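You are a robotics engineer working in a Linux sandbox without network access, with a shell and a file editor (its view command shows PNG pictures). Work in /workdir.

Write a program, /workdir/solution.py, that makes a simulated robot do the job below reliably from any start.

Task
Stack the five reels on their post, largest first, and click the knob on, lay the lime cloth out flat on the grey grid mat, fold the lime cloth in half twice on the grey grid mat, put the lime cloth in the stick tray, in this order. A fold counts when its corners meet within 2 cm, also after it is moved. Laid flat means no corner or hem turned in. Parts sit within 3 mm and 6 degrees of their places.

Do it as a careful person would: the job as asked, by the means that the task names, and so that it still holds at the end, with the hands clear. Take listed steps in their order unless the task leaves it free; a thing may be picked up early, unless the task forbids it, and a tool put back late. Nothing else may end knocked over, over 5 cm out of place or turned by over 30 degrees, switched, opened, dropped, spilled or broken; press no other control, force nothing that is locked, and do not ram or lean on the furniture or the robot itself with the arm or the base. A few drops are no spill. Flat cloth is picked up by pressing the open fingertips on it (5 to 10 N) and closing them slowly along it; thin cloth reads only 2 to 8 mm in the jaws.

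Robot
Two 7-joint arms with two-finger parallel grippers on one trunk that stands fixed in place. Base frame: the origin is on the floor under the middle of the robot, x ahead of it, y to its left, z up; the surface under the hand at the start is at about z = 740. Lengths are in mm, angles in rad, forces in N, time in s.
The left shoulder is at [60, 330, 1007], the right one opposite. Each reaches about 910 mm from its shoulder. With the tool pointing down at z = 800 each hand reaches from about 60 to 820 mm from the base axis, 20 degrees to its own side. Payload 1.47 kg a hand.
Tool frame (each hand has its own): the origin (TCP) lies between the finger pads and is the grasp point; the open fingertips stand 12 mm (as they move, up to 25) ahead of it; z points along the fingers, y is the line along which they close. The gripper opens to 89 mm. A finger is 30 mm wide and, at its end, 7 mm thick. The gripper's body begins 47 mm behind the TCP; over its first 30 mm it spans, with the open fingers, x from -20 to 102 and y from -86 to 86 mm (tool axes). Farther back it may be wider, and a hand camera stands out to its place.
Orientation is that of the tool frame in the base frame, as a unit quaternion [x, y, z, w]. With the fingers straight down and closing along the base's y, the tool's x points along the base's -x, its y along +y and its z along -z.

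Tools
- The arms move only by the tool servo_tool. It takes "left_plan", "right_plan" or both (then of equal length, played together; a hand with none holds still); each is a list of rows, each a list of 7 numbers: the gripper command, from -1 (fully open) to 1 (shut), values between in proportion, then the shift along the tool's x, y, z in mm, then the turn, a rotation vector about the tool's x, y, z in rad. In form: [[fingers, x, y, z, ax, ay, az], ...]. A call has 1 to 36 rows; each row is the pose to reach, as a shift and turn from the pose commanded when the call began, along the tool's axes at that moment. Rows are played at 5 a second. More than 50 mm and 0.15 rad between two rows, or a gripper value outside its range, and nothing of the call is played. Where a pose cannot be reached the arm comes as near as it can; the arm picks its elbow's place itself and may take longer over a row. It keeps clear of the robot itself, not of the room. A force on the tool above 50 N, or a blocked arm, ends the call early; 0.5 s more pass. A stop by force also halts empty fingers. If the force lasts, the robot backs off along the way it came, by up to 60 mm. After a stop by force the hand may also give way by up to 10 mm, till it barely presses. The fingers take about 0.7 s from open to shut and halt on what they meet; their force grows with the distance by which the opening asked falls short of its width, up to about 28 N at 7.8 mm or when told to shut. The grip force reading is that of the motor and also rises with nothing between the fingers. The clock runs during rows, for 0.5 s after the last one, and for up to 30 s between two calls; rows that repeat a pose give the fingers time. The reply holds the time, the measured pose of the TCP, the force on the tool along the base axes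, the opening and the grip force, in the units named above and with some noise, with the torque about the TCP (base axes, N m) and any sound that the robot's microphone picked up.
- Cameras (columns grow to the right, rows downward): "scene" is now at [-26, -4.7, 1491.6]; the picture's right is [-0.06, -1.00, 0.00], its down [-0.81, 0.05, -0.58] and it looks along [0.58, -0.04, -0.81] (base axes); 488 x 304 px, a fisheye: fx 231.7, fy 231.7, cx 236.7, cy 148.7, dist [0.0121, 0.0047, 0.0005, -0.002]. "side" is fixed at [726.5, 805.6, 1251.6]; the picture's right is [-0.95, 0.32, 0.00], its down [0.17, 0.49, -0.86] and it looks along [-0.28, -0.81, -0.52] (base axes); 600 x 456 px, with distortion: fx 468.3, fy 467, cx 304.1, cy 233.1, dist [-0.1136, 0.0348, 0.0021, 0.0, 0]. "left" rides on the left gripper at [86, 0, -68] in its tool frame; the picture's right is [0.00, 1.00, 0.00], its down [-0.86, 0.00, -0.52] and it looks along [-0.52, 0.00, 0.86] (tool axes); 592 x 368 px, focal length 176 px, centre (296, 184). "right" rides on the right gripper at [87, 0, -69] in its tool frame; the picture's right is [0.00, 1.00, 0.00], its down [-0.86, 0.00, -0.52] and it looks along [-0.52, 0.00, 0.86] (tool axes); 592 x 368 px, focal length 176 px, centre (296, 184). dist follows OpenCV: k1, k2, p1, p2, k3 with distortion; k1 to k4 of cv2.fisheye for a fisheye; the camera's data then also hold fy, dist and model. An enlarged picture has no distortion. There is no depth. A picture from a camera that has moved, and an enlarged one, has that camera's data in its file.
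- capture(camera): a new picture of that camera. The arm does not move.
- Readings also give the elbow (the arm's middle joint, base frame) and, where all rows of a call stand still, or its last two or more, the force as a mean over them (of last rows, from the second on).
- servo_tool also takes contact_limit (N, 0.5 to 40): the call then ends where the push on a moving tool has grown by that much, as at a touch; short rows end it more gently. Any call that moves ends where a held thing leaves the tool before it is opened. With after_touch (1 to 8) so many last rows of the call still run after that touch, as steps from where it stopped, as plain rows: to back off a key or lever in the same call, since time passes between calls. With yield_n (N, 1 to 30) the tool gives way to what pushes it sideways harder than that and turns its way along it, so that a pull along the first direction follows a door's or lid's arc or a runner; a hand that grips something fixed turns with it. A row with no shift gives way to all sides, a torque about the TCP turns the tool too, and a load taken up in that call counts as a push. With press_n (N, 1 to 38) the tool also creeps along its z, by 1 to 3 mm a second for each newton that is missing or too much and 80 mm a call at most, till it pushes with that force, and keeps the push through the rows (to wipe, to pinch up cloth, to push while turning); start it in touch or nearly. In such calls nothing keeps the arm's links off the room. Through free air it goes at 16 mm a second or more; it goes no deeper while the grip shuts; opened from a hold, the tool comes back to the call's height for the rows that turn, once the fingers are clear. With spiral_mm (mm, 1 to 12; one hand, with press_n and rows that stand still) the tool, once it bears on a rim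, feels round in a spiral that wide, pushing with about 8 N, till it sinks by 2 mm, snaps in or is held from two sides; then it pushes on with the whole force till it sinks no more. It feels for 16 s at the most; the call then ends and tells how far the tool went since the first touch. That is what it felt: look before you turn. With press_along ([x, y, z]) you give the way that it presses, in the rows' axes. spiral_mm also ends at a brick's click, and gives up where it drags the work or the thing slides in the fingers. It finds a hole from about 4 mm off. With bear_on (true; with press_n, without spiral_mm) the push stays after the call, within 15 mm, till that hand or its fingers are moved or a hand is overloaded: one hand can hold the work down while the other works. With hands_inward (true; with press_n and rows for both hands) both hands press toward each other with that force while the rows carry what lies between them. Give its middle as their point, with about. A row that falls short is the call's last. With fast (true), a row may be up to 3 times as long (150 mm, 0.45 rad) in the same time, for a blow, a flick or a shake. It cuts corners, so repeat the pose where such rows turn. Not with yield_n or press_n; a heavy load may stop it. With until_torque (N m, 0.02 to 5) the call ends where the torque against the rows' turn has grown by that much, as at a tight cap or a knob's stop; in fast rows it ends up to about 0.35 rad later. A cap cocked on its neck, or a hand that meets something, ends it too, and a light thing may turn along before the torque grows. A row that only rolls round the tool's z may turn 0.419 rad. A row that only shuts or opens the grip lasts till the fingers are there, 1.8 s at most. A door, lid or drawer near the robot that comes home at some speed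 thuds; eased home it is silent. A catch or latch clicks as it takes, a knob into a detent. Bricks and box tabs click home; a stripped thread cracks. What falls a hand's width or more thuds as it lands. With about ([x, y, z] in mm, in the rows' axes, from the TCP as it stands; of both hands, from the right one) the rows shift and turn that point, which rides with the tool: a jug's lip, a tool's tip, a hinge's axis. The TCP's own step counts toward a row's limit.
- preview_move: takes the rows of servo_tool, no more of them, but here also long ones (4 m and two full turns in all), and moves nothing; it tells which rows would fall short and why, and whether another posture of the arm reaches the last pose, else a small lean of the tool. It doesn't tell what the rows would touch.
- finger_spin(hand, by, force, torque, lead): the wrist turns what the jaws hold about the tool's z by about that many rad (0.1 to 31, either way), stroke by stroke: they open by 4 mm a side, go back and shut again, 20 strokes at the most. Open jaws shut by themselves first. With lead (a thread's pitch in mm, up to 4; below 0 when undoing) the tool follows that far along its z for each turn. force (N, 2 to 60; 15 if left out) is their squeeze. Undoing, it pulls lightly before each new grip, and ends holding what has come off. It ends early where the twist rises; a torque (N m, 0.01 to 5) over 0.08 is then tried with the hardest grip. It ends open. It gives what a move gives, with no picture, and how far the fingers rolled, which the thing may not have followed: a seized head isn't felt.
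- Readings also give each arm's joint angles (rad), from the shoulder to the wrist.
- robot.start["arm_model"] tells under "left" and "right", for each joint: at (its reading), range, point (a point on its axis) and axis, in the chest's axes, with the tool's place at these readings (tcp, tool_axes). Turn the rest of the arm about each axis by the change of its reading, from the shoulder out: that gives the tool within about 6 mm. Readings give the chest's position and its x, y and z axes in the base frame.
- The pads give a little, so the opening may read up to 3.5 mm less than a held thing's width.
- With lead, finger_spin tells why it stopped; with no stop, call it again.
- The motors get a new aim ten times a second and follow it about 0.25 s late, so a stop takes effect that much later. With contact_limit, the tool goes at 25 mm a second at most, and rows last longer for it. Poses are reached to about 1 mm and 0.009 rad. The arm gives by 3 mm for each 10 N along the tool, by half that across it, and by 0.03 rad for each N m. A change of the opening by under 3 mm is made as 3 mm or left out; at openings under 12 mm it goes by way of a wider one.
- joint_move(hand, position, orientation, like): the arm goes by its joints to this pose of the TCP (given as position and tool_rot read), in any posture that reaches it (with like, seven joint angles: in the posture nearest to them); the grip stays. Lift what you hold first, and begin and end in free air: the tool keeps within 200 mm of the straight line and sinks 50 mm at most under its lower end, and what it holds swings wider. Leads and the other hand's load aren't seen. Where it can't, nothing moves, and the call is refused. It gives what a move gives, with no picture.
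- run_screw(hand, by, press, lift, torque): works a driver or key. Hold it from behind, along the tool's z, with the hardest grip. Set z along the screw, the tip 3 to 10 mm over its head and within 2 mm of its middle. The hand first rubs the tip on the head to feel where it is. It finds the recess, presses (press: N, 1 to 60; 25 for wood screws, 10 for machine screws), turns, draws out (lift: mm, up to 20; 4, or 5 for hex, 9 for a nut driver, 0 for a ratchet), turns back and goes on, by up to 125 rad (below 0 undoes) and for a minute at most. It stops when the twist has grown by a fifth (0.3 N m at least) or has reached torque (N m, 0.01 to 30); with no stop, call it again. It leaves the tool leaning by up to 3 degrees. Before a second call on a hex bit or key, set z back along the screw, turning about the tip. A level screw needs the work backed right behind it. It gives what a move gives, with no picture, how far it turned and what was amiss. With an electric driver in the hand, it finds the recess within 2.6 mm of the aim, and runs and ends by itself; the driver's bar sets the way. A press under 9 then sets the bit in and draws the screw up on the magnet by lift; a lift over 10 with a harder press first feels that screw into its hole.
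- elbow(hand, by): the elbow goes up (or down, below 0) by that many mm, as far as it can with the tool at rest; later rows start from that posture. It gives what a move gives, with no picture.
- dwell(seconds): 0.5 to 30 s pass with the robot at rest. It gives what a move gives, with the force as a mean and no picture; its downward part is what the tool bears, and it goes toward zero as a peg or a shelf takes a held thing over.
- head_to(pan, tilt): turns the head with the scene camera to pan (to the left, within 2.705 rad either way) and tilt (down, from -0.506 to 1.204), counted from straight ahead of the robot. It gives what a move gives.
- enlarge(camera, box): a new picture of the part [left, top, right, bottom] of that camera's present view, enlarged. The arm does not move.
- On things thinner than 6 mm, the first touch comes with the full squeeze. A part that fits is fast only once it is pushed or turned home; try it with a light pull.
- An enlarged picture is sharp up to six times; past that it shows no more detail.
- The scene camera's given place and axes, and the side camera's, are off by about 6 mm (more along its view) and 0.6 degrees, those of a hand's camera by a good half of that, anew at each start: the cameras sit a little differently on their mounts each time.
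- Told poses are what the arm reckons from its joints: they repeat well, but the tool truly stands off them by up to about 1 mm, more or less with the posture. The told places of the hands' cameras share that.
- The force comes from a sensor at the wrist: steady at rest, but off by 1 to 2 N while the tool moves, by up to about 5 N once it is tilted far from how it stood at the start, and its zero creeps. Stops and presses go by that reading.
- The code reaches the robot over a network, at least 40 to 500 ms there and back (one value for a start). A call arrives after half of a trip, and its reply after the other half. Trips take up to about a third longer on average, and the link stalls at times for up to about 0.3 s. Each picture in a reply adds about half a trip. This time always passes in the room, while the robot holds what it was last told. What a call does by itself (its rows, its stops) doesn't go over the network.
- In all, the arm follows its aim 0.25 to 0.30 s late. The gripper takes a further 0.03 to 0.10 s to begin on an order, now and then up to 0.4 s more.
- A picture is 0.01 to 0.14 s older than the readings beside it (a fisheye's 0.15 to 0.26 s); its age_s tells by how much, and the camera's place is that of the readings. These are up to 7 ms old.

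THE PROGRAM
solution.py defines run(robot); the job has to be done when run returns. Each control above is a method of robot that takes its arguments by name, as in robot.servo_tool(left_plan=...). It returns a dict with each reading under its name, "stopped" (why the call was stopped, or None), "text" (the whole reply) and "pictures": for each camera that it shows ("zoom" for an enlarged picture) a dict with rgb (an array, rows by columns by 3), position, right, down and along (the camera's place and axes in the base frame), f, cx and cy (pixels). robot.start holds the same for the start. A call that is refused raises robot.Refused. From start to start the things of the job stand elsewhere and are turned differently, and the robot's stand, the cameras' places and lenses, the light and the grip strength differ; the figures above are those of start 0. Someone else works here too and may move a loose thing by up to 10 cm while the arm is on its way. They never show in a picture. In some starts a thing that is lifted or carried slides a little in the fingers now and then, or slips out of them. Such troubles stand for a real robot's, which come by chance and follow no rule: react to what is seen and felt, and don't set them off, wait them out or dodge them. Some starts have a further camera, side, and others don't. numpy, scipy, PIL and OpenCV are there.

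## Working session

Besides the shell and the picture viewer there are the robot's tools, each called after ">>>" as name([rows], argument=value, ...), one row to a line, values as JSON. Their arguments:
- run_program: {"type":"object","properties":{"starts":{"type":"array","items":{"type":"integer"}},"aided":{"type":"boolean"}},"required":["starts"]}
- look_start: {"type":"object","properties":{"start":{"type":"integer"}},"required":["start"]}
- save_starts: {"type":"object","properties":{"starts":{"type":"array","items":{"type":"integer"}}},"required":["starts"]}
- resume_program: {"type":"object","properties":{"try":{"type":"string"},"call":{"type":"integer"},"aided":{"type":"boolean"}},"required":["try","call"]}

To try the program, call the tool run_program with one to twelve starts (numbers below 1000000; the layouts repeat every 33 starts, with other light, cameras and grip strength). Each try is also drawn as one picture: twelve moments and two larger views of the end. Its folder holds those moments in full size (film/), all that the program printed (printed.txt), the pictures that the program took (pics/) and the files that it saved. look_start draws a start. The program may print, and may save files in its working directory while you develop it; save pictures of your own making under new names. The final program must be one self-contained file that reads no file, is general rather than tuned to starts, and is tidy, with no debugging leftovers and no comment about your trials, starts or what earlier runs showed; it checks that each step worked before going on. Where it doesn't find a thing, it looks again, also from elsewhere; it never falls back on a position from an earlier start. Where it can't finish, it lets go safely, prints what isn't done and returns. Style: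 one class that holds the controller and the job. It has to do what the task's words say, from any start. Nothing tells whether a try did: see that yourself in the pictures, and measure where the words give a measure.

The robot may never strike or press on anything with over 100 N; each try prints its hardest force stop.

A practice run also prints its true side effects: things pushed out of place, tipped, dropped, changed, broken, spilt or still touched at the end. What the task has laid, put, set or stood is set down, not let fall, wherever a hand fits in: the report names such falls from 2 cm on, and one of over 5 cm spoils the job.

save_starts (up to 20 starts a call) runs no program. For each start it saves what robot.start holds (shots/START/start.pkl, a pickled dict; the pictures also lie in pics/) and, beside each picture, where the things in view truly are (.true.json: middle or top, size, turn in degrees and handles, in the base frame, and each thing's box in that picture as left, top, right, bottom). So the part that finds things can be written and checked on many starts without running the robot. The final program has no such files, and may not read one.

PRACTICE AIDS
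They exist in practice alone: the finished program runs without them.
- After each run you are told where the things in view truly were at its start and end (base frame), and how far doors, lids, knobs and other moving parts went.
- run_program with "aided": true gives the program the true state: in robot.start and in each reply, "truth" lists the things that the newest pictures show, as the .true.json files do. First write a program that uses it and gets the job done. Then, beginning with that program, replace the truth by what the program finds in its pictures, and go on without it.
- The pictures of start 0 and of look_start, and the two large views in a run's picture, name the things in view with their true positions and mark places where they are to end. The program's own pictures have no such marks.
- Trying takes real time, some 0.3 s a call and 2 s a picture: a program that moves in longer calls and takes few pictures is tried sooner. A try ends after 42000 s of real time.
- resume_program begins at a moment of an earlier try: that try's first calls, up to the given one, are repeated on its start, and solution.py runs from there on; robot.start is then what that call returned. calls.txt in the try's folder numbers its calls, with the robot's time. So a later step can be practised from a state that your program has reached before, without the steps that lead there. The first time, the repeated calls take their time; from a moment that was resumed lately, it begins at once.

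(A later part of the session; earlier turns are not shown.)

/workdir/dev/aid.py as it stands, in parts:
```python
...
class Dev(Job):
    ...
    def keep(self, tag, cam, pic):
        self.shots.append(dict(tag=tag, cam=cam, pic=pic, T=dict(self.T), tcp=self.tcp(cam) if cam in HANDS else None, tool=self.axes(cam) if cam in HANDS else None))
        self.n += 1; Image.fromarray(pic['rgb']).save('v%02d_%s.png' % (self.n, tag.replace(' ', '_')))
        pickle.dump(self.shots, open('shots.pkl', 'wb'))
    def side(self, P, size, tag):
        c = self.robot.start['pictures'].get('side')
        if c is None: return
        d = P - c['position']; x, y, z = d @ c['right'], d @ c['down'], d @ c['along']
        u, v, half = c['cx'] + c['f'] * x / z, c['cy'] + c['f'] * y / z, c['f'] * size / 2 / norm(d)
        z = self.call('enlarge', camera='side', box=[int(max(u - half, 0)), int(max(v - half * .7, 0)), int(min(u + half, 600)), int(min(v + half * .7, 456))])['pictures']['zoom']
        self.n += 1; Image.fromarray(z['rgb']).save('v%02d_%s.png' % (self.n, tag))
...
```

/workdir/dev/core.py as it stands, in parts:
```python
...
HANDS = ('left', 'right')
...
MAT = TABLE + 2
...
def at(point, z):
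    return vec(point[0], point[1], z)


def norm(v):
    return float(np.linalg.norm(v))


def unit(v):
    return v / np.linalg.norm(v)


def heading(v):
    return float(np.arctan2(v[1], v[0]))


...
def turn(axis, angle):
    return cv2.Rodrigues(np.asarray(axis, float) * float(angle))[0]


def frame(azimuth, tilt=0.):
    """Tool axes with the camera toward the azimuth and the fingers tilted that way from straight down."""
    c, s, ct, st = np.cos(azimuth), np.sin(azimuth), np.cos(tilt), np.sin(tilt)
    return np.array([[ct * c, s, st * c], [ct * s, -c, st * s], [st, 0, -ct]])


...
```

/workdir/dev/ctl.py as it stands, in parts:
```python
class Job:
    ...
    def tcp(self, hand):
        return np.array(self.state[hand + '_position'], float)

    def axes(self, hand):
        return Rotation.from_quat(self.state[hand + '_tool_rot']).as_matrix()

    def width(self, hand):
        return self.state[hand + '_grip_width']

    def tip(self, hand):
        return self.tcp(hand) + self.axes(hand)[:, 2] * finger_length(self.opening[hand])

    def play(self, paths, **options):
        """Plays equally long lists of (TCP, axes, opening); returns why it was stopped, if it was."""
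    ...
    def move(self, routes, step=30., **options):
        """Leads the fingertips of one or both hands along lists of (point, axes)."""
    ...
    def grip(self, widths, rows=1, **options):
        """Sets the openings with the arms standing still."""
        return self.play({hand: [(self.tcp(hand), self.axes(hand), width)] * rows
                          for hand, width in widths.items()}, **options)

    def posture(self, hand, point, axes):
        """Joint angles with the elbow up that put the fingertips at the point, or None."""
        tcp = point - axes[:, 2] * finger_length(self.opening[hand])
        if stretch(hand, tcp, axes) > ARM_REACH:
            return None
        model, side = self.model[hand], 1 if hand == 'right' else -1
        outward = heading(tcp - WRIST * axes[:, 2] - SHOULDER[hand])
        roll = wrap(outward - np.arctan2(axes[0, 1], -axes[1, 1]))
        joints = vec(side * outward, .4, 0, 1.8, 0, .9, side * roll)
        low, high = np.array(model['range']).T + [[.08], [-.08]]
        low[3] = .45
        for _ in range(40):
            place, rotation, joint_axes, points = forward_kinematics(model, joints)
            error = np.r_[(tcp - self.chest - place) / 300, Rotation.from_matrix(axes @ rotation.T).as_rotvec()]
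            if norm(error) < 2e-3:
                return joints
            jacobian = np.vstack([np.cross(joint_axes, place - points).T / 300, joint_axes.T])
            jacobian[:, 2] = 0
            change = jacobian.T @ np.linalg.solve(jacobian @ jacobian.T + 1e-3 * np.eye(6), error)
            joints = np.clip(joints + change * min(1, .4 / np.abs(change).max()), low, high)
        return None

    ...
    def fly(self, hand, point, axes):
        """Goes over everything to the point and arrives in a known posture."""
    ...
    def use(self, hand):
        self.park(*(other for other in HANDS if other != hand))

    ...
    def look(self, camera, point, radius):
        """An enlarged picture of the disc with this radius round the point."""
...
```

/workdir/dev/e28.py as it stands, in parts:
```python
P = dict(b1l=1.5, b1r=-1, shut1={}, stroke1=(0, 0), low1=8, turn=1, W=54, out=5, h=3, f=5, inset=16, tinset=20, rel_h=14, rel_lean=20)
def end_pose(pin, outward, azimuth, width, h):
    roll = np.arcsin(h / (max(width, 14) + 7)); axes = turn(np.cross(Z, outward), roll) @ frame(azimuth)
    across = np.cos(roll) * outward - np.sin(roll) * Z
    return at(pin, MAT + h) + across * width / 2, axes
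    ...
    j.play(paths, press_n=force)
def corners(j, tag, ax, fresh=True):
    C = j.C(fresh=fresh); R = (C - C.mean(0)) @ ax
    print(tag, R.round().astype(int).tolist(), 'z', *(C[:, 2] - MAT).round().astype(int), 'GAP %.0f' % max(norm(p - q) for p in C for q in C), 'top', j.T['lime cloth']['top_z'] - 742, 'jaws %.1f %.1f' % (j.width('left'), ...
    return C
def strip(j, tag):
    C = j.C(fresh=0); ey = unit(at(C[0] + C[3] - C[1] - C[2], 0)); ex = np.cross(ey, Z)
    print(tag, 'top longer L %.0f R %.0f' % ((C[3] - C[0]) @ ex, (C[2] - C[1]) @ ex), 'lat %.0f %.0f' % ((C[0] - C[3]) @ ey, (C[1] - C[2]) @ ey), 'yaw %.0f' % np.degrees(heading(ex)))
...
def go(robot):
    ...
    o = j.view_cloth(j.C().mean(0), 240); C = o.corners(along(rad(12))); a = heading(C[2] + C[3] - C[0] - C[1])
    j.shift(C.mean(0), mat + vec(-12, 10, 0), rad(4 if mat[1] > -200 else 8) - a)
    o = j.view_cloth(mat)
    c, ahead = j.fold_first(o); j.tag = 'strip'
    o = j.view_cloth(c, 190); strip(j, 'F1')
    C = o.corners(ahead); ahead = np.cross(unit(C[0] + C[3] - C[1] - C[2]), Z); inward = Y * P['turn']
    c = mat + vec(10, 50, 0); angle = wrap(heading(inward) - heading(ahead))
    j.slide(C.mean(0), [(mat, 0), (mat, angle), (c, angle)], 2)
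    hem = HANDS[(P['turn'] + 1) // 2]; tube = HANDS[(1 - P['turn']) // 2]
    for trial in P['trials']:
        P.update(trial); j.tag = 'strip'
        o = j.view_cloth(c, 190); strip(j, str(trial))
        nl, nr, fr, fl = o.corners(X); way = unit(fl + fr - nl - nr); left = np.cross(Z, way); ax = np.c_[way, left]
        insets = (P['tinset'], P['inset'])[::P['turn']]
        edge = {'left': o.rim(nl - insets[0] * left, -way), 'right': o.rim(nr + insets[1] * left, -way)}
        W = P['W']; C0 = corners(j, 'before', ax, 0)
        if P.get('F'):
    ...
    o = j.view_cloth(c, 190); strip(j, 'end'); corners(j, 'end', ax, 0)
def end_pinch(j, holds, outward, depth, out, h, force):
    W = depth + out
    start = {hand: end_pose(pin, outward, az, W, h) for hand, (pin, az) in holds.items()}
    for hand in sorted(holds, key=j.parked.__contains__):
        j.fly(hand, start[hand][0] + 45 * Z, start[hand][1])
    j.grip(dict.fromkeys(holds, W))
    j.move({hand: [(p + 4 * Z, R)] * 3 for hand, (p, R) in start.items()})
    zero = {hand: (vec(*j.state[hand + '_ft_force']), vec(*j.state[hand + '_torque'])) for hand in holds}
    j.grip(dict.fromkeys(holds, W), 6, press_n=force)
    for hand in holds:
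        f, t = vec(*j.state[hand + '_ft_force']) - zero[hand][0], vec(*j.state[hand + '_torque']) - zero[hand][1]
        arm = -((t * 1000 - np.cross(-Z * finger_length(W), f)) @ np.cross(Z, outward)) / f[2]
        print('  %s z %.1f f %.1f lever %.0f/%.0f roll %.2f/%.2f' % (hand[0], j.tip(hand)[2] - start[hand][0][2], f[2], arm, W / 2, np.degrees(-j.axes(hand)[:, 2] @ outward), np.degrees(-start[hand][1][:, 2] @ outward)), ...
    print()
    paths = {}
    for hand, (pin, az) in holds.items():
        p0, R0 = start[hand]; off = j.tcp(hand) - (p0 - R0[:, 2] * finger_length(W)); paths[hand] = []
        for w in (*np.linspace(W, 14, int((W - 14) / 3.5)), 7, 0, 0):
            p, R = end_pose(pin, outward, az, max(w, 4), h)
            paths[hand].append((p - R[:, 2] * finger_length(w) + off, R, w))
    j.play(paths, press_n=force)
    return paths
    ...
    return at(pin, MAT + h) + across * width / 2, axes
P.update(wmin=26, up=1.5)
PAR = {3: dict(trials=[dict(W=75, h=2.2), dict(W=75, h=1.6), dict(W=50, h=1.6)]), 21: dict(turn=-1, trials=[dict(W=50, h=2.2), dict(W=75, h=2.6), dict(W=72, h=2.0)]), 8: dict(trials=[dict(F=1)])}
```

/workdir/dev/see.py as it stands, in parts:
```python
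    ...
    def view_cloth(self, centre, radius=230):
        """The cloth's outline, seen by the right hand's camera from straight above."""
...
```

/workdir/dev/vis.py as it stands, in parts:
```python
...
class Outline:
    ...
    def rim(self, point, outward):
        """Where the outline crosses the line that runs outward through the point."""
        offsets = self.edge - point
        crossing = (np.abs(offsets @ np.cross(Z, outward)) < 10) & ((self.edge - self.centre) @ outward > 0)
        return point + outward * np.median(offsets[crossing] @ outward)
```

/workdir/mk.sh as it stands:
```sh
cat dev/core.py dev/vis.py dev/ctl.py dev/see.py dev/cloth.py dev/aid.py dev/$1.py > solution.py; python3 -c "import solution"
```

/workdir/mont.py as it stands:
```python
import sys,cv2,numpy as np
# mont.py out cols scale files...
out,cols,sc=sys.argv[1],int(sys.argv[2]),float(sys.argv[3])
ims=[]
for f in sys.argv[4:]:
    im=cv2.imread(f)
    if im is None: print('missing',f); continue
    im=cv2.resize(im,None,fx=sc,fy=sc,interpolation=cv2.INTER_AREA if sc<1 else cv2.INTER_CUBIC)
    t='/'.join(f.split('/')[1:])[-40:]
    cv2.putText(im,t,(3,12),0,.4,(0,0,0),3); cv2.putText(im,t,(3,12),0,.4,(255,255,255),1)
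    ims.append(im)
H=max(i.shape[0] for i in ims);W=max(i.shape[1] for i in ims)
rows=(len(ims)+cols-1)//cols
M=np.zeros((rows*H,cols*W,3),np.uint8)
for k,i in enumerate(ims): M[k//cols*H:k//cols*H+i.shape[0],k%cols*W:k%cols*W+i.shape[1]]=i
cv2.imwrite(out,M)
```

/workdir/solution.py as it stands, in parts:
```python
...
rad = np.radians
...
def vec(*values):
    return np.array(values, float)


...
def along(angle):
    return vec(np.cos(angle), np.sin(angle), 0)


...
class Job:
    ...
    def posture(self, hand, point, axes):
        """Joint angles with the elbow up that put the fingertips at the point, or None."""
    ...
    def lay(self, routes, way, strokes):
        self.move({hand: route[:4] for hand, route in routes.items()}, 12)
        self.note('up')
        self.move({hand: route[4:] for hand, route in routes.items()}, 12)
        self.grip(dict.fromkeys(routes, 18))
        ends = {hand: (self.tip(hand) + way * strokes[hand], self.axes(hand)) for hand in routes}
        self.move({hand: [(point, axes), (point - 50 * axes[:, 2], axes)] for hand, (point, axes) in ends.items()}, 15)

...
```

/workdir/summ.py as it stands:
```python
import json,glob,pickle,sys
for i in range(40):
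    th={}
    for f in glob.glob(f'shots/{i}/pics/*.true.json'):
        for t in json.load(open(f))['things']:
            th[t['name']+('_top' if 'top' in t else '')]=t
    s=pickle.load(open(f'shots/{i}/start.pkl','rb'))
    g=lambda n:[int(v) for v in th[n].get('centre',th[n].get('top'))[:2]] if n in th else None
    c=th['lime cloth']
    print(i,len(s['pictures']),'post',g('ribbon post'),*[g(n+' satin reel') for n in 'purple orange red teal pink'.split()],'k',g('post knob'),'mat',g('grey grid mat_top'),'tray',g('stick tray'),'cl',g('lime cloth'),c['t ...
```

View /workdir/pics/m.png

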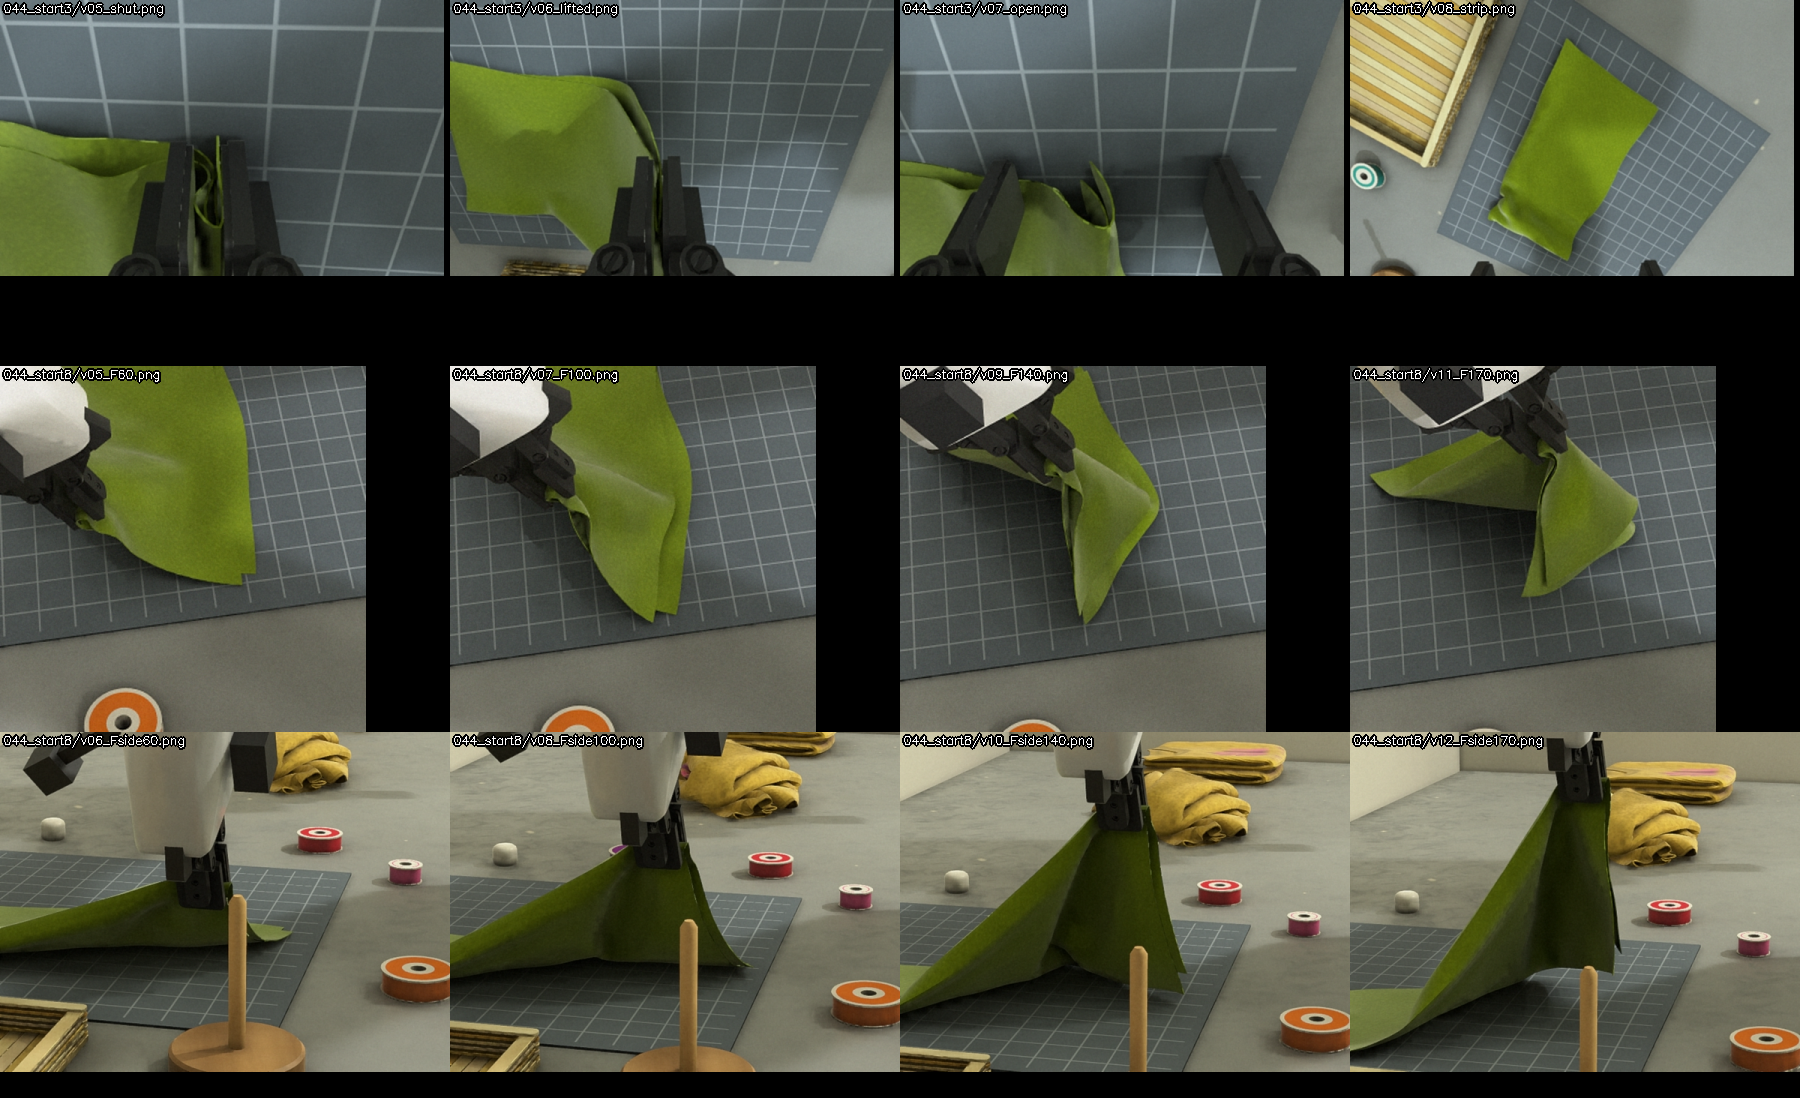

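```bash
cd /workdir
python3 summ.py | head -40; cat > dev/t.py <<'E'
import pickle, sys, numpy as np
sys.path.insert(0,'/workdir')
from solution import *
class R: 
    start = pickle.load(open('/workdir/shots/0/start.pkl','rb'))
j = Job(R); print(np.array(j.model['right']['range']).T)
def bpose(head, beta, sigma, camout):
    u = along(head); v = np.cross(Z,u); e = np.cos(sigma)*v + np.sin(sigma)*Z; n = np.cross(u, e)
    z = np.cos(beta)*u - np.sin(beta)*n; x = -e if camout else e
    return np.c_[x, np.cross(z,x), z]
for p in (vec(490,-40,820), vec(540,-240,820)):
  for head in (-30,0,25):
    for beta,sigma,co in ((40,45,1),(30,65,1),(10,90,0),(45,0,1),(45,0,0)):
        q = j.posture('right', p, bpose(rad(head),rad(beta),rad(sigma),co)); print(p[:2], head,beta,sigma,co, None if q is None else q.round(1))
E
python3 dev/t.py
```

```text
0 4 post [324, 98] [602, -403] [531, 229] [585, -292] [460, 216] [362, -7] k [659, -323] mat [635, -55] tray [735, 290] cl [669, -48] 745.0 1.0
1 4 post [320, 19] [489, -420] [509, 211] [342, -217] [457, 135] [877, -324] k [602, -418] mat [635, -155] tray [695, 172] cl [573, -147] 745.0 1.0
2 4 post [384, -170] [307, -349] [490, 60] [589, -554] [443, 199] [457, -470] k [522, -535] mat [635, -205] tray [724, 145] cl [649, -202] 744.0 1.0
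3 4 post [318, 161] [535, -385] [374, -50] [377, -178] [489, 247] [544, -313] k [877, -278] mat [635, -55] tray [666, 278] cl [628, -20] 745.0 1.0
4 4 post [370, 16] [389, -351] [294, 137] [364, -437] [494, 170] [770, -414] k [595, -442] mat [635, -155] tray [718, 174] cl [602, -122] 745.0 1.0
5 4 post [408, 219] [378, -79] [379, 120] [580, -289] [470, 330] [663, -311] k [464, -327] mat [635, -55] tray [662, 279] cl [646, -69] 745.0 1.0
6 4 post [398, -103] [788, -332] [409, 265] [673, -346] [427, 341] [486, -306] k [426, -321] mat [635, -55] tray [697, 289] cl [629, -31] 744.0 1.0
7 4 post [380, 125] [544, -413] [396, 324] [418, -192] [319, 295] [690, -275] k [479, -295] mat [635, -55] tray [597, 295] cl [647, -50] 745.0 1.0
8 4 post [460, 185] [621, -325] [367, 30] [489, -325] [468, 303] [399, -233] k [751, -301] mat [635, -55] tray [675, 275] cl [650, -61] 745.0 1.0
9 4 post [397, 255] [553, -371] [419, 4] [310, -262] [595, 181] [894, -367] k [711, -328] mat [685, -105] tray [765, 238] cl [724, -100] 745.0 1.0
10 4 post [490, 196] [881, -187] [434, 331] [532, -321] [381, 236] [328, -296] k [612, -310] mat [635, -55] tray [695, 291] cl [673, -8] 762.0 1.0
11 4 post [400, -76] [562, -356] [384, 322] [415, -263] [472, 186] [523, -429] k [574, -419] mat [635, -55] tray [666, 280] cl [633, -75] 745.0 1.0
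12 4 post [369, 263] [910, -260] [368, 34] [574, -345] [465, 340] [588, -447] k [501, -344] mat [635, -55] tray [674, 273] cl [661, -49] 745.0 1.0
13 4 post [399, -134] [419, -249] [417, 132] [515, -453] [464, 47] [789, -433] k [406, -320] mat [685, -155] tray [713, 173] cl [667, -174] 745.0 1.0
14 4 post [432, -61] [720, -356] [491, 296] [445, -195] [407, 168] [396, -300] k [638, -350] mat [685, -55] tray [715, 250] cl [672, -57] 784.0 0.45
15 4 post [496, 49] [361, -335] [366, 72] [579, -579] [358, -22] [446, -433] k [632, -435] mat [635, -205] tray [732, 137] cl [601, -227] 745.0 1.0
16 4 post [441, 197] [856, -390] [402, 66] [355, -183] [544, 325] [520, -343] k [662, -358] mat [685, -105] tray [766, 254] cl [739, -88] 745.0 1.0
17 4 post [361, -120] [393, -262] [491, 93] [664, -471] [390, 224] [461, -257] k [433, -359] mat [685, -205] tray [739, 141] cl [677, -177] 745.0 1.0
18 4 post [446, -254] [573, -582] [359, -8] [705, -574] [565, 114] [472, -477] k [585, -464] mat [685, -255] tray [735, 70] cl [689, -234] 745.0 1.0
19 4 post [381, -161] [400, -346] [400, 155] [386, -506] [487, 138] [623, -517] k [659, -446] mat [635, -205] tray [733, 136] cl [635, -229] 745.0 1.0
20 4 post [435, 60] [653, -374] [523, 171] [356, -84] [445, 289] [861, -256] k [352, -408] mat [635, -105] tray None cl [658, -146] 745.0 1.0
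21 4 post [347, 21] [508, -354] [338, 195] [355, -192] [517, 346] [639, -334] k [577, -296] mat [635, -55] tray [736, 294] cl [607, -84] 745.0 1.0
22 4 post [395, -245] [550, -499] [385, -111] [405, -333] [381, 47] [481, -330] k [720, -520] mat [685, -255] tray [773, 78] cl [691, -236] 745.0 1.0
23 4 post [498, 167] [648, -529] [436, -114] [330, -198] [410, 65] [701, -427] k [373, -319] mat [635, -155] tray [689, 183] cl [638, -185] 745.0 1.0
24 4 post [403, 239] [418, -137] [428, 348] [392, -28] [502, 220] [402, -341] k [612, -297] mat [635, -55] tray None cl [647, -66] 745.0 1.0
25 4 post [421, 17] [843, -373] [486, 150] [452, -397] [374, 204] [459, -284] k [685, -377] mat [685, -105] tray [731, 225] cl [698, -117] 745.0 1.0
26 4 post [398, -158] [882, -304] [383, 9] [321, -265] [494, 87] [550, -495] k [729, -546] mat [635, -205] tray [676, 125] cl [655, -234] 745.0 1.0
27 4 post [396, -38] [541, -501] [464, 53] [727, -457] [432, 162] [394, -276] k [580, -425] mat [635, -205] tray [657, 69] cl [622, -207] 784.0 0.45
28 4 post [381, -201] [841, -571] [320, -40] [899, -433] [495, 13] [768, -547] k [696, -520] mat [635, -255] tray [665, 82] cl [671, -199] 744.0 1.0
29 4 post [392, -116] [568, -551] [402, -4] [398, -257] [495, 47] [496, -475] k [902, -314] mat [635, -205] tray [687, 145] cl [683, -212] 745.0 1.0
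30 4 post [320, 111] [639, -431] [483, 193] [316, -353] [500, 93] [910, -239] k [376, -368] mat [635, -155] tray None cl [630, -120] 745.0 1.0
31 4 post [545, 182] [739, -493] [403, 109] [575, -569] [537, 75] [432, -204] k [442, -432] mat [685, -205] tray None cl [716, -242] 745.0 1.0
32 4 post [347, -137] [556, -634] [523, 72] [402, -248] [391, -22] [353, -329] k [417, -426] mat [635, -255] tray [742, 65] cl [610, -283] 745.0 1.0
33 4 post [324, 98] [602, -403] [531, 229] [585, -292] [460, 216] [362, -7] k [659, -323] mat [635, -55] tray None cl [669, -48] 745.0 1.0
34 4 post [320, 19] [489, -420] [509, 211] [342, -217] [457, 135] [877, -324] k [602, -418] mat [635, -155] tray [695, 172] cl [573, -147] 745.0 1.0
35 4 post [384, -170] [307, -349] [490, 60] [589, -554] [443, 199] [457, -470] k [522, -535] mat [635, -205] tray None cl [649, -202] 744.0 1.0
36 4 post [318, 161] [535, -385] [374, -50] [377, -178] [489, 247] [544, -313] k [877, -278] mat [635, -55] tray [666, 278] cl [628, -20] 745.0 1.0
37 4 post [370, 16] [388, -351] [294, 137] [364, -437] [494, 170] [770, -415] k [595, -443] mat [635, -155] tray [718, 174] cl [602, -122] 745.0 1.0
38 4 post [408, 219] [378, -79] [379, 120] [580, -288] [470, 330] [663, -311] k [464, -327] mat [635, -55] tray [662, 279] cl [646, -68] 745.0 1.0
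39 4 post [398, -103] [788, -332] [409, 265] [673, -346] [427, 341] [486, -306] k [426, -321] mat [635, -55] tray [697, 289] cl [629, -31] 744.0 1.0
[[-3.1 -2.  -3.1 -0.1 -3.1 -1.7 -3.1]
 [ 3.1  2.1  3.1  3.2  3.1  3.1  3.1]]
[490. -40.] -30 40 45 1 [ 0.8  0.3  0.   2.4 -2.1  0.8 -1.1]
[490. -40.] -30 30 65 1 [ 1.   0.4  0.   2.4 -2.1  1.2 -0.6]
[490. -40.] -30 10 90 0 [ 1.1  0.7  0.   2.2 -1.7  1.5  2.9]
[490. -40.] -30 45 0 1 None
[490. -40.] -30 45 0 0 [ 0.9  0.3  0.   2.2 -1.1  0.9  0.7]
[490. -40.] 0 40 45 1 [ 0.6  0.6  0.   2.6  0.1 -1.2  2.5]
[490. -40.] 0 30 65 1 [ 0.7  0.3  0.   2.6 -2.9  1.2 -0.4]
[490. -40.] 0 10 90 0 None
[490. -40.] 0 45 0 1 None
[490. -40.] 0 45 0 0 [ 0.7  0.2  0.   2.4 -1.7  0.5  0.7]
[490. -40.] 25 40 45 1 [ 0.4  0.2  0.   2.5  2.4  0.7 -0.3]
[490. -40.] 25 30 65 1 [ 0.4  0.3  0.   2.6  2.6  1.2 -0.3]
[490. -40.] 25 10 90 0 None
[490. -40.] 25 45 0 1 None
[490. -40.] 25 45 0 0 [ 0.6  0.2  0.   2.3 -2.6  0.2  1.1]
[ 540. -240.] -30 40 45 1 None
[ 540. -240.] -30 30 65 1 [ 0.4  0.3  0.   2.7 -2.7  1.2 -0.5]
[ 540. -240.] -30 10 90 0 None
[ 540. -240.] -30 45 0 1 None
[ 540. -240.] -30 45 0 0 [ 0.3  0.2  0.   2.4 -1.6  0.6  0.7]
[ 540. -240.] 0 40 45 1 [ 0.   0.2  0.   2.6  2.5  0.8 -0.4]
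[ 540. -240.] 0 30 65 1 [-0.1  0.3  0.   2.7  2.6  1.2 -0.3]
[ 540. -240.] 0 10 90 0 None
[ 540. -240.] 0 45 0 1 None
[ 540. -240.] 0 45 0 0 [ 0.2  0.1  0.   2.4 -2.6  0.2  1.1]
[ 540. -240.] 25 40 45 1 [-0.2  0.3  0.   2.4  1.8  1.  -0.2]
[ 540. -240.] 25 30 65 1 [-0.3  0.4  0.   2.5  1.9  1.3 -0.1]
[ 540. -240.] 25 10 90 0 None
[ 540. -240.] 25 45 0 1 [ 0.2  0.1  0.   2.4  2.4  0.2 -1. ]
[ 540. -240.] 25 45 0 0 None
```

```bash
cd /workdir && python3 - <<'E'
s=open('dev/ctl.py').read()
s=s.replace("joints = vec(side * outward, .4, 0, 1.8, 0, .9, side * roll)","joints = vec(side * outward, .4, 0, 1.8, 0, .9 if axes[2, 2] < -.45 else -.4, side * roll)")
open('dev/ctl.py','w').write(s)
s=open('dev/e28.py').read()
a=s.index("def end_pose"); b=s.index("def corners"); c=s.index("    hem = HANDS["); d=s.index("def end_pinch(j"); e=s.index("P.update(wmin")
head=s[:a]+s[b:c]; tail=s[d:e]
body='''    j.tag = 'strip'; o = j.view_cloth(c, 190); strip(j, 'turned'); second(j, o, look)
def second(j, o, look):
    mat = j.mat; A, B = HANDS
    nl, nr, fr, fl = o.corners(X); u = unit(fl + fr - nl - nr); v = np.cross(Z, u); ax = np.c_[u, v]
    end = o.rim(nl - 25 * v, -u); rim = o.rim(end + P['sA'] * u, v); pin = rim - P['d'] * v
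    j.use(A); end_pinch(j, {A: (pin, heading(u))}, v, P['d'], 8, P['h'], P['f'])
    RA = turn(u, -rad(P['leanA'])) @ frame(heading(u))
    top = at(pin + P['au'] * u + P['av'] * v, MAT + P['H'])
    j.move({A: [(j.tip(A) + 25 * Z, j.axes(A)), (top, RA), (top, RA), (top, RA)]}, 12)
    C = j.C(); print('A %.1f' % j.width(A), 'corners rel A', ((C - j.tip(A)) @ np.c_[ax, Z]).round().astype(int).tolist())
    j.keep('hang', 'scene', look('scene', top - 90 * Z, 120)); j.side(top - 90 * Z, 330, 'hang')
    corner = C[[0, 3]].mean(0); e = unit(j.tip(A) - P['sA'] * u - corner); g = corner + 22 * e
    RB = frame(heading(u) + rad(P['headB']), rad(P['tiltB'])); zB = RB[:, 2]
    j.grip({B: 50}); j.fly(B, g - 50 * zB, RB); j.keep('pre', B, look(B, g, 70))
    j.go(B, g + 22.7 * zB, RB, 10); j.grip({B: 0}); print('B joints', np.array(j.state['right_joint angles']))
    C = j.C(); print('B %.1f' % j.width(B), 'corners in tool', ((C[[0, 3]] - j.tip(B)) @ j.axes(B)).round().astype(int).tolist()); j.keep('held', B, look(B, g, 60))
    span = norm(j.tip(B) - j.tip(A)); print('span %.0f' % span); span = min(span, 106) - 2
    tB = rad(P['tB']); RB = np.c_[v, np.cross(np.sin(tB) * u - np.cos(tB) * Z, v), np.sin(tB) * u - np.cos(tB) * Z]
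    def pose(p, z): return {A: (at(p + span * v + P['du'] * u, MAT + z + P['dz']), RA), B: (at(p, MAT + z), RB)}
    def to(steps, speed=14): return j.move({h: [pose(*s)[h] for s in steps] for h in HANDS}, speed)
    a0, b0, R0 = j.tip(A), j.tip(B), j.axes(B); rv = Rotation.from_matrix(R0.T @ RB).as_rotvec(); d0 = b0 - a0; d1 = -span * v - P['du'] * u - P['dz'] * Z
    shares = np.linspace(.125, 1, 8)
    j.move({A: [(a0 - 20 * s * Z, RA) for s in shares], B: [(a0 - 20 * s * Z + unit(d0 + s * (d1 - d0)) * span, R0 @ turn(rv, s)) for s in shares]}, 14)
    C = j.C(); print('level', ((C[[0, 3]] - j.tip(B)) @ j.axes(B)).round().astype(int).tolist(), np.array(j.state['right_joint angles']))
    L = 277; p = j.tip(B); p = p + u * (mat[0] - 120 - p[0])
    to([(p + 20 * u, L + 35), (p - 45 * u, L + 30)])
    corners(j, 'hang', ax); j.side(j.tip(A) - Z * 130, 450, 'hang')
    to([(p - 25 * u, L + 10), (p + 35 * u, L - 14), (p + 75 * u, L - 45), (p + 150 * u, L - 150)])
    C = corners(j, 'half', ax); j.side(j.tip(A) - Z * 50, 400, 'half')
    held = (C[[0, 3]].mean(0) - j.tip(B)) @ j.axes(B)
    p = C[[1, 2]].mean(0) - held[2] * u - held[0] * v
    to([(p + 70 * u, 75), (p + 20 * u, 40), (p, 24), (p, P['rel_h'])], 10)
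    corners(j, 'down', ax); j.side(j.tip(A), 300, 'down'); print(np.array(j.state['right_joint angles']))
    j.play({A: [(j.tcp(A), j.axes(A), 18)], B: [(j.tcp(B) + 4 * Z, j.axes(B), 14)]})
    a, b = j.tip(A), j.tip(B)
    j.move({A: [(a + 15 * v, RA), (a + 15 * v - 30 * RA[:, 2], RA), (a + 15 * v - 70 * RA[:, 2], RA)], B: [(b - 15 * u, RB), (b - 35 * u, RB), (b - 45 * u + 60 * Z, RB)]}, 10)
    j.tag = 'pack'; o = j.view_cloth(p + 55 * v + 50 * u, 150); corners(j, 'F2', ax, 0)
    print(round(time.time() - j.t0))
'''
par='''P.update(wmin=26, sA=22, d=26, h=2., f=6, leanA=40, H=185, au=10, av=0, headB=0, tiltB=70, tB=48, du=0, dz=0, rel_h=15)
PAR = {3: dict(), 9: dict(H=165, d=30, au=-10, av=20), 7: dict(H=205, d=22, h=1.6, headB=-15)}
'''
open('dev/e29.py','w').write(head+body+tail+par)
E
sh mk.sh e29
```

```text
(no output)
```

>>> run_program(starts=[3,9,7], aided=true)

```text
start 3: the program ran to its end; ended at 183 s after 105 calls; force stops 0; side effects: none; picture: runs/045_start3/film.png
truly, at the start (base frame, mm): ribbon post middle [318.0, 161.0, 794.0], turned -91.0 degrees; purple satin reel middle [535.0, -385.0, 748.0], turned 10.0 degrees; orange satin reel middle [374.0, -50.0, 748.0], turned -8.0 degrees; red satin reel middle [377.0, -178.0, 748.0], turned 31.0 degrees; teal satin reel middle [489.0, 247.0, 748.0], turned -4.0 degrees; pink satin reel middle [544.0, -313.0, 748.0], turned 133.0 degrees; post knob middle [877.0, -278.0, 750.0], turned -115.0 degrees; lime cloth middle [628.0, -20.0, 742.0], its own corners [[460.0, 125.0, 743.0], [483.0, -177.0, 743.0], [786.0, -159.0, 743.0], [763.0, 142.0, 745.0]], 100% lying open; grey grid mat top [635.0, -55.0, 742.0], turned 90.0 degrees; stick tray top [666.0, 278.0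, 744.0], turned -92.0 degrees; stick tray middle [666.0, 278.0, 752.0], turned -92.0 degrees
truly, at the end (base frame, mm): ribbon post middle [318.0, 161.0, 794.0], turned -91.0 degrees; purple satin reel middle [535.0, -385.0, 748.0], turned 10.0 degrees; orange satin reel middle [374.0, -50.0, 748.0], turned -8.0 degrees; red satin reel middle [377.0, -178.0, 748.0], turned 31.0 degrees; teal satin reel middle [489.0, 247.0, 748.0], turned -4.0 degrees; pink satin reel middle [544.0, -313.0, 748.0], turned 133.0 degrees; post knob middle [877.0, -278.0, 750.0], turned -115.0 degrees; lime cloth middle [621.0, 32.0, 749.0], its own corners [[512.0, 4.0, 744.0], [582.0, -53.0, 743.0], [522.0, 3.0, 743.0], [558.0, -42.0, 743.0]], 30% lying open; grey grid mat top [635.0, -55.0, 742.0], turned 90.0 degrees; stick tray top [666.0, 278.0, 744.0], turned -92.0 degrees; stick tray middle [666.0, 278.0, 752.0], turned -92.0 degrees; brown shipping carton right bottom flap middle [412.0, 785.0, 745.0], turned to -0.0 degrees (shut 90.0, open 0.0); red tape gun middle [466.0, 594.0, 769.0], turned 10.0 degrees; brown shipping carton back bottom flap middle [408.0, 820.0, 752.0], turned to 0.0 degrees (shut 90.0, open 0.0)
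truly, parts that move: brown shipping carton right bottom flap turns from 90 (shut) to 0 (open) degrees: -0 at the start, -0 to -0 on the way, -0 at the end; brown shipping carton back bottom flap turns from 90 (shut) to 0 (open) degrees: 0 at the start, 0 to 0 on the way, 0 at the end
{}
F1 top longer L 5 R 6 lat 6 3 yaw 4
turned top longer L 6 R 3 lat 6 3 yaw 84
  l z 0.2 f 6.2 lever 16/17 roll 2.97/2.79
A 2.0 corners rel A [[-65, -7, -105], [161, -60, -181], [172, -57, -181], [-25, 43, -141]]
B joints [ 1.2  1.  -0.   1.7  1.5 -1.1 -0.4]
B 2.0 corners in tool [[-7, 0, -45], [-35, -8, 9]]
span 112
level [[-4, 0, -45], [-37, 3, 10]] [ 1.1  0.3 -0.1  2.1  1.9 -0.7 -2.6]
hang [[-22, -11], [2, 4], [1, 52], [19, -45]] z 337 58 20 302 GAP 324 top 337.0 jaws 2.0 2.0
half [[34, -14], [-25, 2], [-85, 58], [77, -47]] z 157 1 1 122 GAP 228 top 157.0 jaws 2.0 2.0
down [[-25, 10], [31, -36], [-34, 14], [28, 11]] z 46 1 1 37 GAP 85 top 46.0 jaws 2.0 2.0
[ 0.4  1.   0.8  1.8  1.2 -1.2 -2.4]
F2 [[-34, 23], [41, -27], [-24, 23], [16, -19]] z 2 1 1 1 GAP 90 top 31.0 jaws 18.0 14.0
521

start 9: the program ran to its end; ended at 195 s after 105 calls; force stops 0; side effects: none; picture: runs/045_start9/film.png
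truly, at the start (base frame, mm): ribbon post middle [397.0, 255.0, 794.0], turned -34.0 degrees; purple satin reel middle [553.0, -371.0, 748.0], turned 69.0 degrees; orange satin reel middle [419.0, 4.0, 748.0], turned 179.0 degrees; red satin reel middle [310.0, -262.0, 748.0], turned -68.0 degrees; teal satin reel middle [595.0, 181.0, 748.0], turned -41.0 degrees; pink satin reel middle [894.0, -367.0, 748.0], turned 137.0 degrees; post knob middle [711.0, -328.0, 750.0], turned -4.0 degrees; lime cloth middle [724.0, -100.0, 742.0], its own corners [[547.0, 34.0, 743.0], [590.0, -266.0, 743.0], [891.0, -228.0, 741.0], [848.0, 71.0, 745.0]], 100% lying open; grey grid mat top [685.0, -105.0, 742.0], turned 90.0 degrees; stick tray top [765.0, 238.0, 744.0], turned -95.0 degrees; stick tray middle [765.0, 238.0, 752.0], turned -95.0 degrees; yellow painting t-shirt middle [640.0, -719.0, 765.0], its own corners (two of the hem, then the upper outer ends) [[630.0, -742.0, 741.0], [624.0, -719.0, 793.0], [590.0, -803.0, 741.0], [600.0, -623.0, 741.0]], the middle of its top edge [767.0, -780.0, 747.0], 21% lying open; red tape gun middle [516.0, 544.0, 769.0], turned 10.0 degrees; shipping label middle [752.0, 525.0, 815.0], turned -90.0 degrees
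truly, at the end (base frame, mm): ribbon post middle [397.0, 255.0, 794.0], turned -34.0 degrees; purple satin reel middle [553.0, -371.0, 748.0], turned 69.0 degrees; orange satin reel middle [419.0, 4.0, 748.0], turned 179.0 degrees; red satin reel middle [310.0, -262.0, 748.0], turned -68.0 degrees; teal satin reel middle [595.0, 181.0, 748.0], turned -41.0 degrees; pink satin reel middle [894.0, -367.0, 748.0], turned 137.0 degrees; post knob middle [711.0, -328.0, 750.0], turned -4.0 degrees; lime cloth middle [681.0, 20.0, 751.0], its own corners [[593.0, -34.0, 743.0], [638.0, -48.0, 743.0], [606.0, -44.0, 743.0], [614.0, -52.0, 743.0]], 28% lying open; grey grid mat top [685.0, -105.0, 742.0], turned 90.0 degrees; stick tray top [765.0, 238.0, 744.0], turned -95.0 degrees; stick tray middle [765.0, 238.0, 752.0], turned -95.0 degrees; brown shipping carton right bottom flap middle [462.0, 735.0, 745.0], turned to -0.0 degrees (shut 90.0, open 0.0); brown shipping carton back bottom flap middle [458.0, 770.0, 752.0], turned to 0.0 degrees (shut 90.0, open 0.0)
truly, parts that move: brown shipping carton right bottom flap turns from 90 (shut) to 0 (open) degrees: -0 at the start, -0 to -0 on the way, -0 at the end; brown shipping carton back bottom flap turns from 90 (shut) to 0 (open) degrees: 0 at the start, 0 to 0 on the way, 0 at the end
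{'H': 165, 'd': 30, 'au': -10, 'av': 20}
  SHORT servo_tool right hand out of reach, approached as far as the arm can: row 14 (row 14: the arm is stretched; sho
  SHORT servo_tool right hand out of reach, approached as far as the arm can: row 2 (row 2: the arm is stretched; short
F1 top longer L 5 R 9 lat 12 4 yaw 6
turned top longer L 8 R 7 lat 8 4 yaw 90
  l z 0.1 f 5.1 lever 10/19 roll 2.18/2.55
A 2.4 corners rel A [[-55, 0, -109], [177, -86, -159], [191, -79, -160], [-35, 36, -125]]
B joints [ 1.1  0.9 -0.1  2.   1.2 -1.1 -0.2]
B 2.1 corners in tool [[-14, 1, -31], [-29, 0, -13]]
span 107
level [[-14, 0, -31], [-31, 0, -12]] [ 1.6  0.4 -0.8  2.3  1.6 -0.3 -2.3]
  SHORT servo_tool right hand out of reach, approached as far as the arm can: row 11 (row 11: joint 7 at its end (1 is 
hang [[-29, -35], [28, 40], [16, 48], [-15, -53]] z 296 22 6 285 GAP 305 top 297.0 jaws 2.8 2.1
  SHORT servo_tool right hand out of reach, approached as far as the arm can: row 8 (row 8: joint 7 at its end (1 is at
half [[-20, -27], [28, 30], [-1, 40], [-6, -44]] z 285 5 1 273 GAP 292 top 285.0 jaws 2.8 2.1
down [[-13, 9], [23, -2], [-9, 0], [0, -8]] z 35 1 1 22 GAP 51 top 35.0 jaws 2.8 2.1
[ 0.1  1.2  1.   1.7  1.  -1.2 -2.6]
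F2 [[-20, 10], [25, -3], [-7, 0], [1, -7]] z 1 1 1 1 GAP 47 top 33.0 jaws 17.5 14.0
557

start 7: the program ran to its end; ended at 201 s after 105 calls; force stops 0; side effects: none; picture: runs/045_start7/film.png
truly, at the start (base frame, mm): ribbon post middle [380.0, 125.0, 794.0], turned 61.0 degrees; purple satin reel middle [544.0, -413.0, 748.0], turned -10.0 degrees; orange satin reel middle [396.0, 324.0, 748.0], turned 148.0 degrees; red satin reel middle [418.0, -192.0, 748.0], turned -58.0 degrees; teal satin reel middle [319.0, 295.0, 748.0], turned 52.0 degrees; pink satin reel middle [690.0, -275.0, 748.0], turned 98.0 degrees; post knob middle [479.0, -295.0, 750.0], turned -162.0 degrees; lime cloth middle [647.0, -50.0, 742.0], its own corners [[486.0, 103.0, 743.0], [495.0, -199.0, 743.0], [798.0, -197.0, 743.0], [790.0, 105.0, 745.0]], 100% lying open; grey grid mat top [635.0, -55.0, 742.0], turned 90.0 degrees; stick tray top [597.0, 295.0, 744.0], turned 93.0 degrees; stick tray middle [597.0, 295.0, 752.0], turned 93.0 degrees
truly, at the end (base frame, mm): ribbon post middle [380.0, 125.0, 794.0], turned 61.0 degrees; purple satin reel middle [544.0, -413.0, 748.0], turned -10.0 degrees; orange satin reel middle [396.0, 324.0, 748.0], turned 148.0 degrees; red satin reel middle [418.0, -192.0, 748.0], turned -58.0 degrees; teal satin reel middle [319.0, 295.0, 748.0], turned 52.0 degrees; pink satin reel middle [690.0, -275.0, 748.0], turned 98.0 degrees; post knob middle [479.0, -295.0, 750.0], turned -162.0 degrees; lime cloth middle [637.0, 48.0, 754.0], its own corners [[538.0, 8.0, 743.0], [596.0, -46.0, 743.0], [544.0, 29.0, 743.0], [575.0, -8.0, 743.0]], 30% lying open; grey grid mat top [635.0, -55.0, 742.0], turned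 90.0 degrees; stick tray top [597.0, 295.0, 744.0], turned 93.0 degrees; stick tray middle [597.0, 295.0, 752.0], turned 93.0 degrees; brown shipping carton right bottom flap middle [412.0, 785.0, 745.0], turned to -0.0 degrees (shut 90.0, open 0.0); red tape gun middle [466.0, 594.0, 769.0], turned 10.0 degrees; brown shipping carton back bottom flap middle [408.0, 820.0, 752.0], turned to 0.0 degrees (shut 90.0, open 0.0)
truly, parts that move: brown shipping carton right bottom flap turns from 90 (shut) to 0 (open) degrees: -0 at the start, -0 to -0 on the way, -0 at the end; brown shipping carton back bottom flap turns from 90 (shut) to 0 (open) degrees: 0 at the start, 0 to 0 on the way, 0 at the end
{'H': 205, 'd': 22, 'h': 1.6, 'headB': -15}
F1 top longer L 6 R 1 lat 4 3 yaw 4
turned top longer L 6 R 1 lat 4 3 yaw 89
  l z 0.6 f 5.2 lever -4/15 roll 2.75/2.48
A 1.9 corners rel A [[-80, 6, -110], [115, -79, -200], [136, -72, -200], [-32, 30, -127]]
B joints [ 1.2  1.  -0.   1.5  1.7 -1.2 -0.6]
B 1.9 corners in tool [[-20, 1, -46], [-23, -2, 3]]
span 111
level [[-12, 1, -41], [-25, -2, 3]] [ 1.1  0.3 -0.1  2.1  1.8 -0.7 -2.7]
hang [[-27, -23], [14, -3], [10, 65], [3, -38]] z 334 56 29 304 GAP 320 top 334.0 jaws 1.9 1.9
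half [[28, -29], [-18, -4], [-67, 76], [58, -43]] z 155 1 1 125 GAP 212 top 155.0 jaws 1.9 1.9
down [[-16, 10], [27, -40], [-26, 34], [15, -3]] z 42 1 1 11 GAP 90 top 47.0 jaws 1.9 1.9
[ 0.2  1.2  1.   1.7  1.  -1.3 -2.6]
F2 [[-25, 12], [33, -42], [-19, 33], [12, -4]] z 1 1 1 1 GAP 91 top 41.0 jaws 18.1 14.1
546
```

```bash
cd /workdir && python3 mont.py pics/m.png 4 0.75 runs/045_start3/v0{5,6,7,8}_*.png runs/045_start9/v0{5,6,7,8}_*.png
```

```text
(no output)
```

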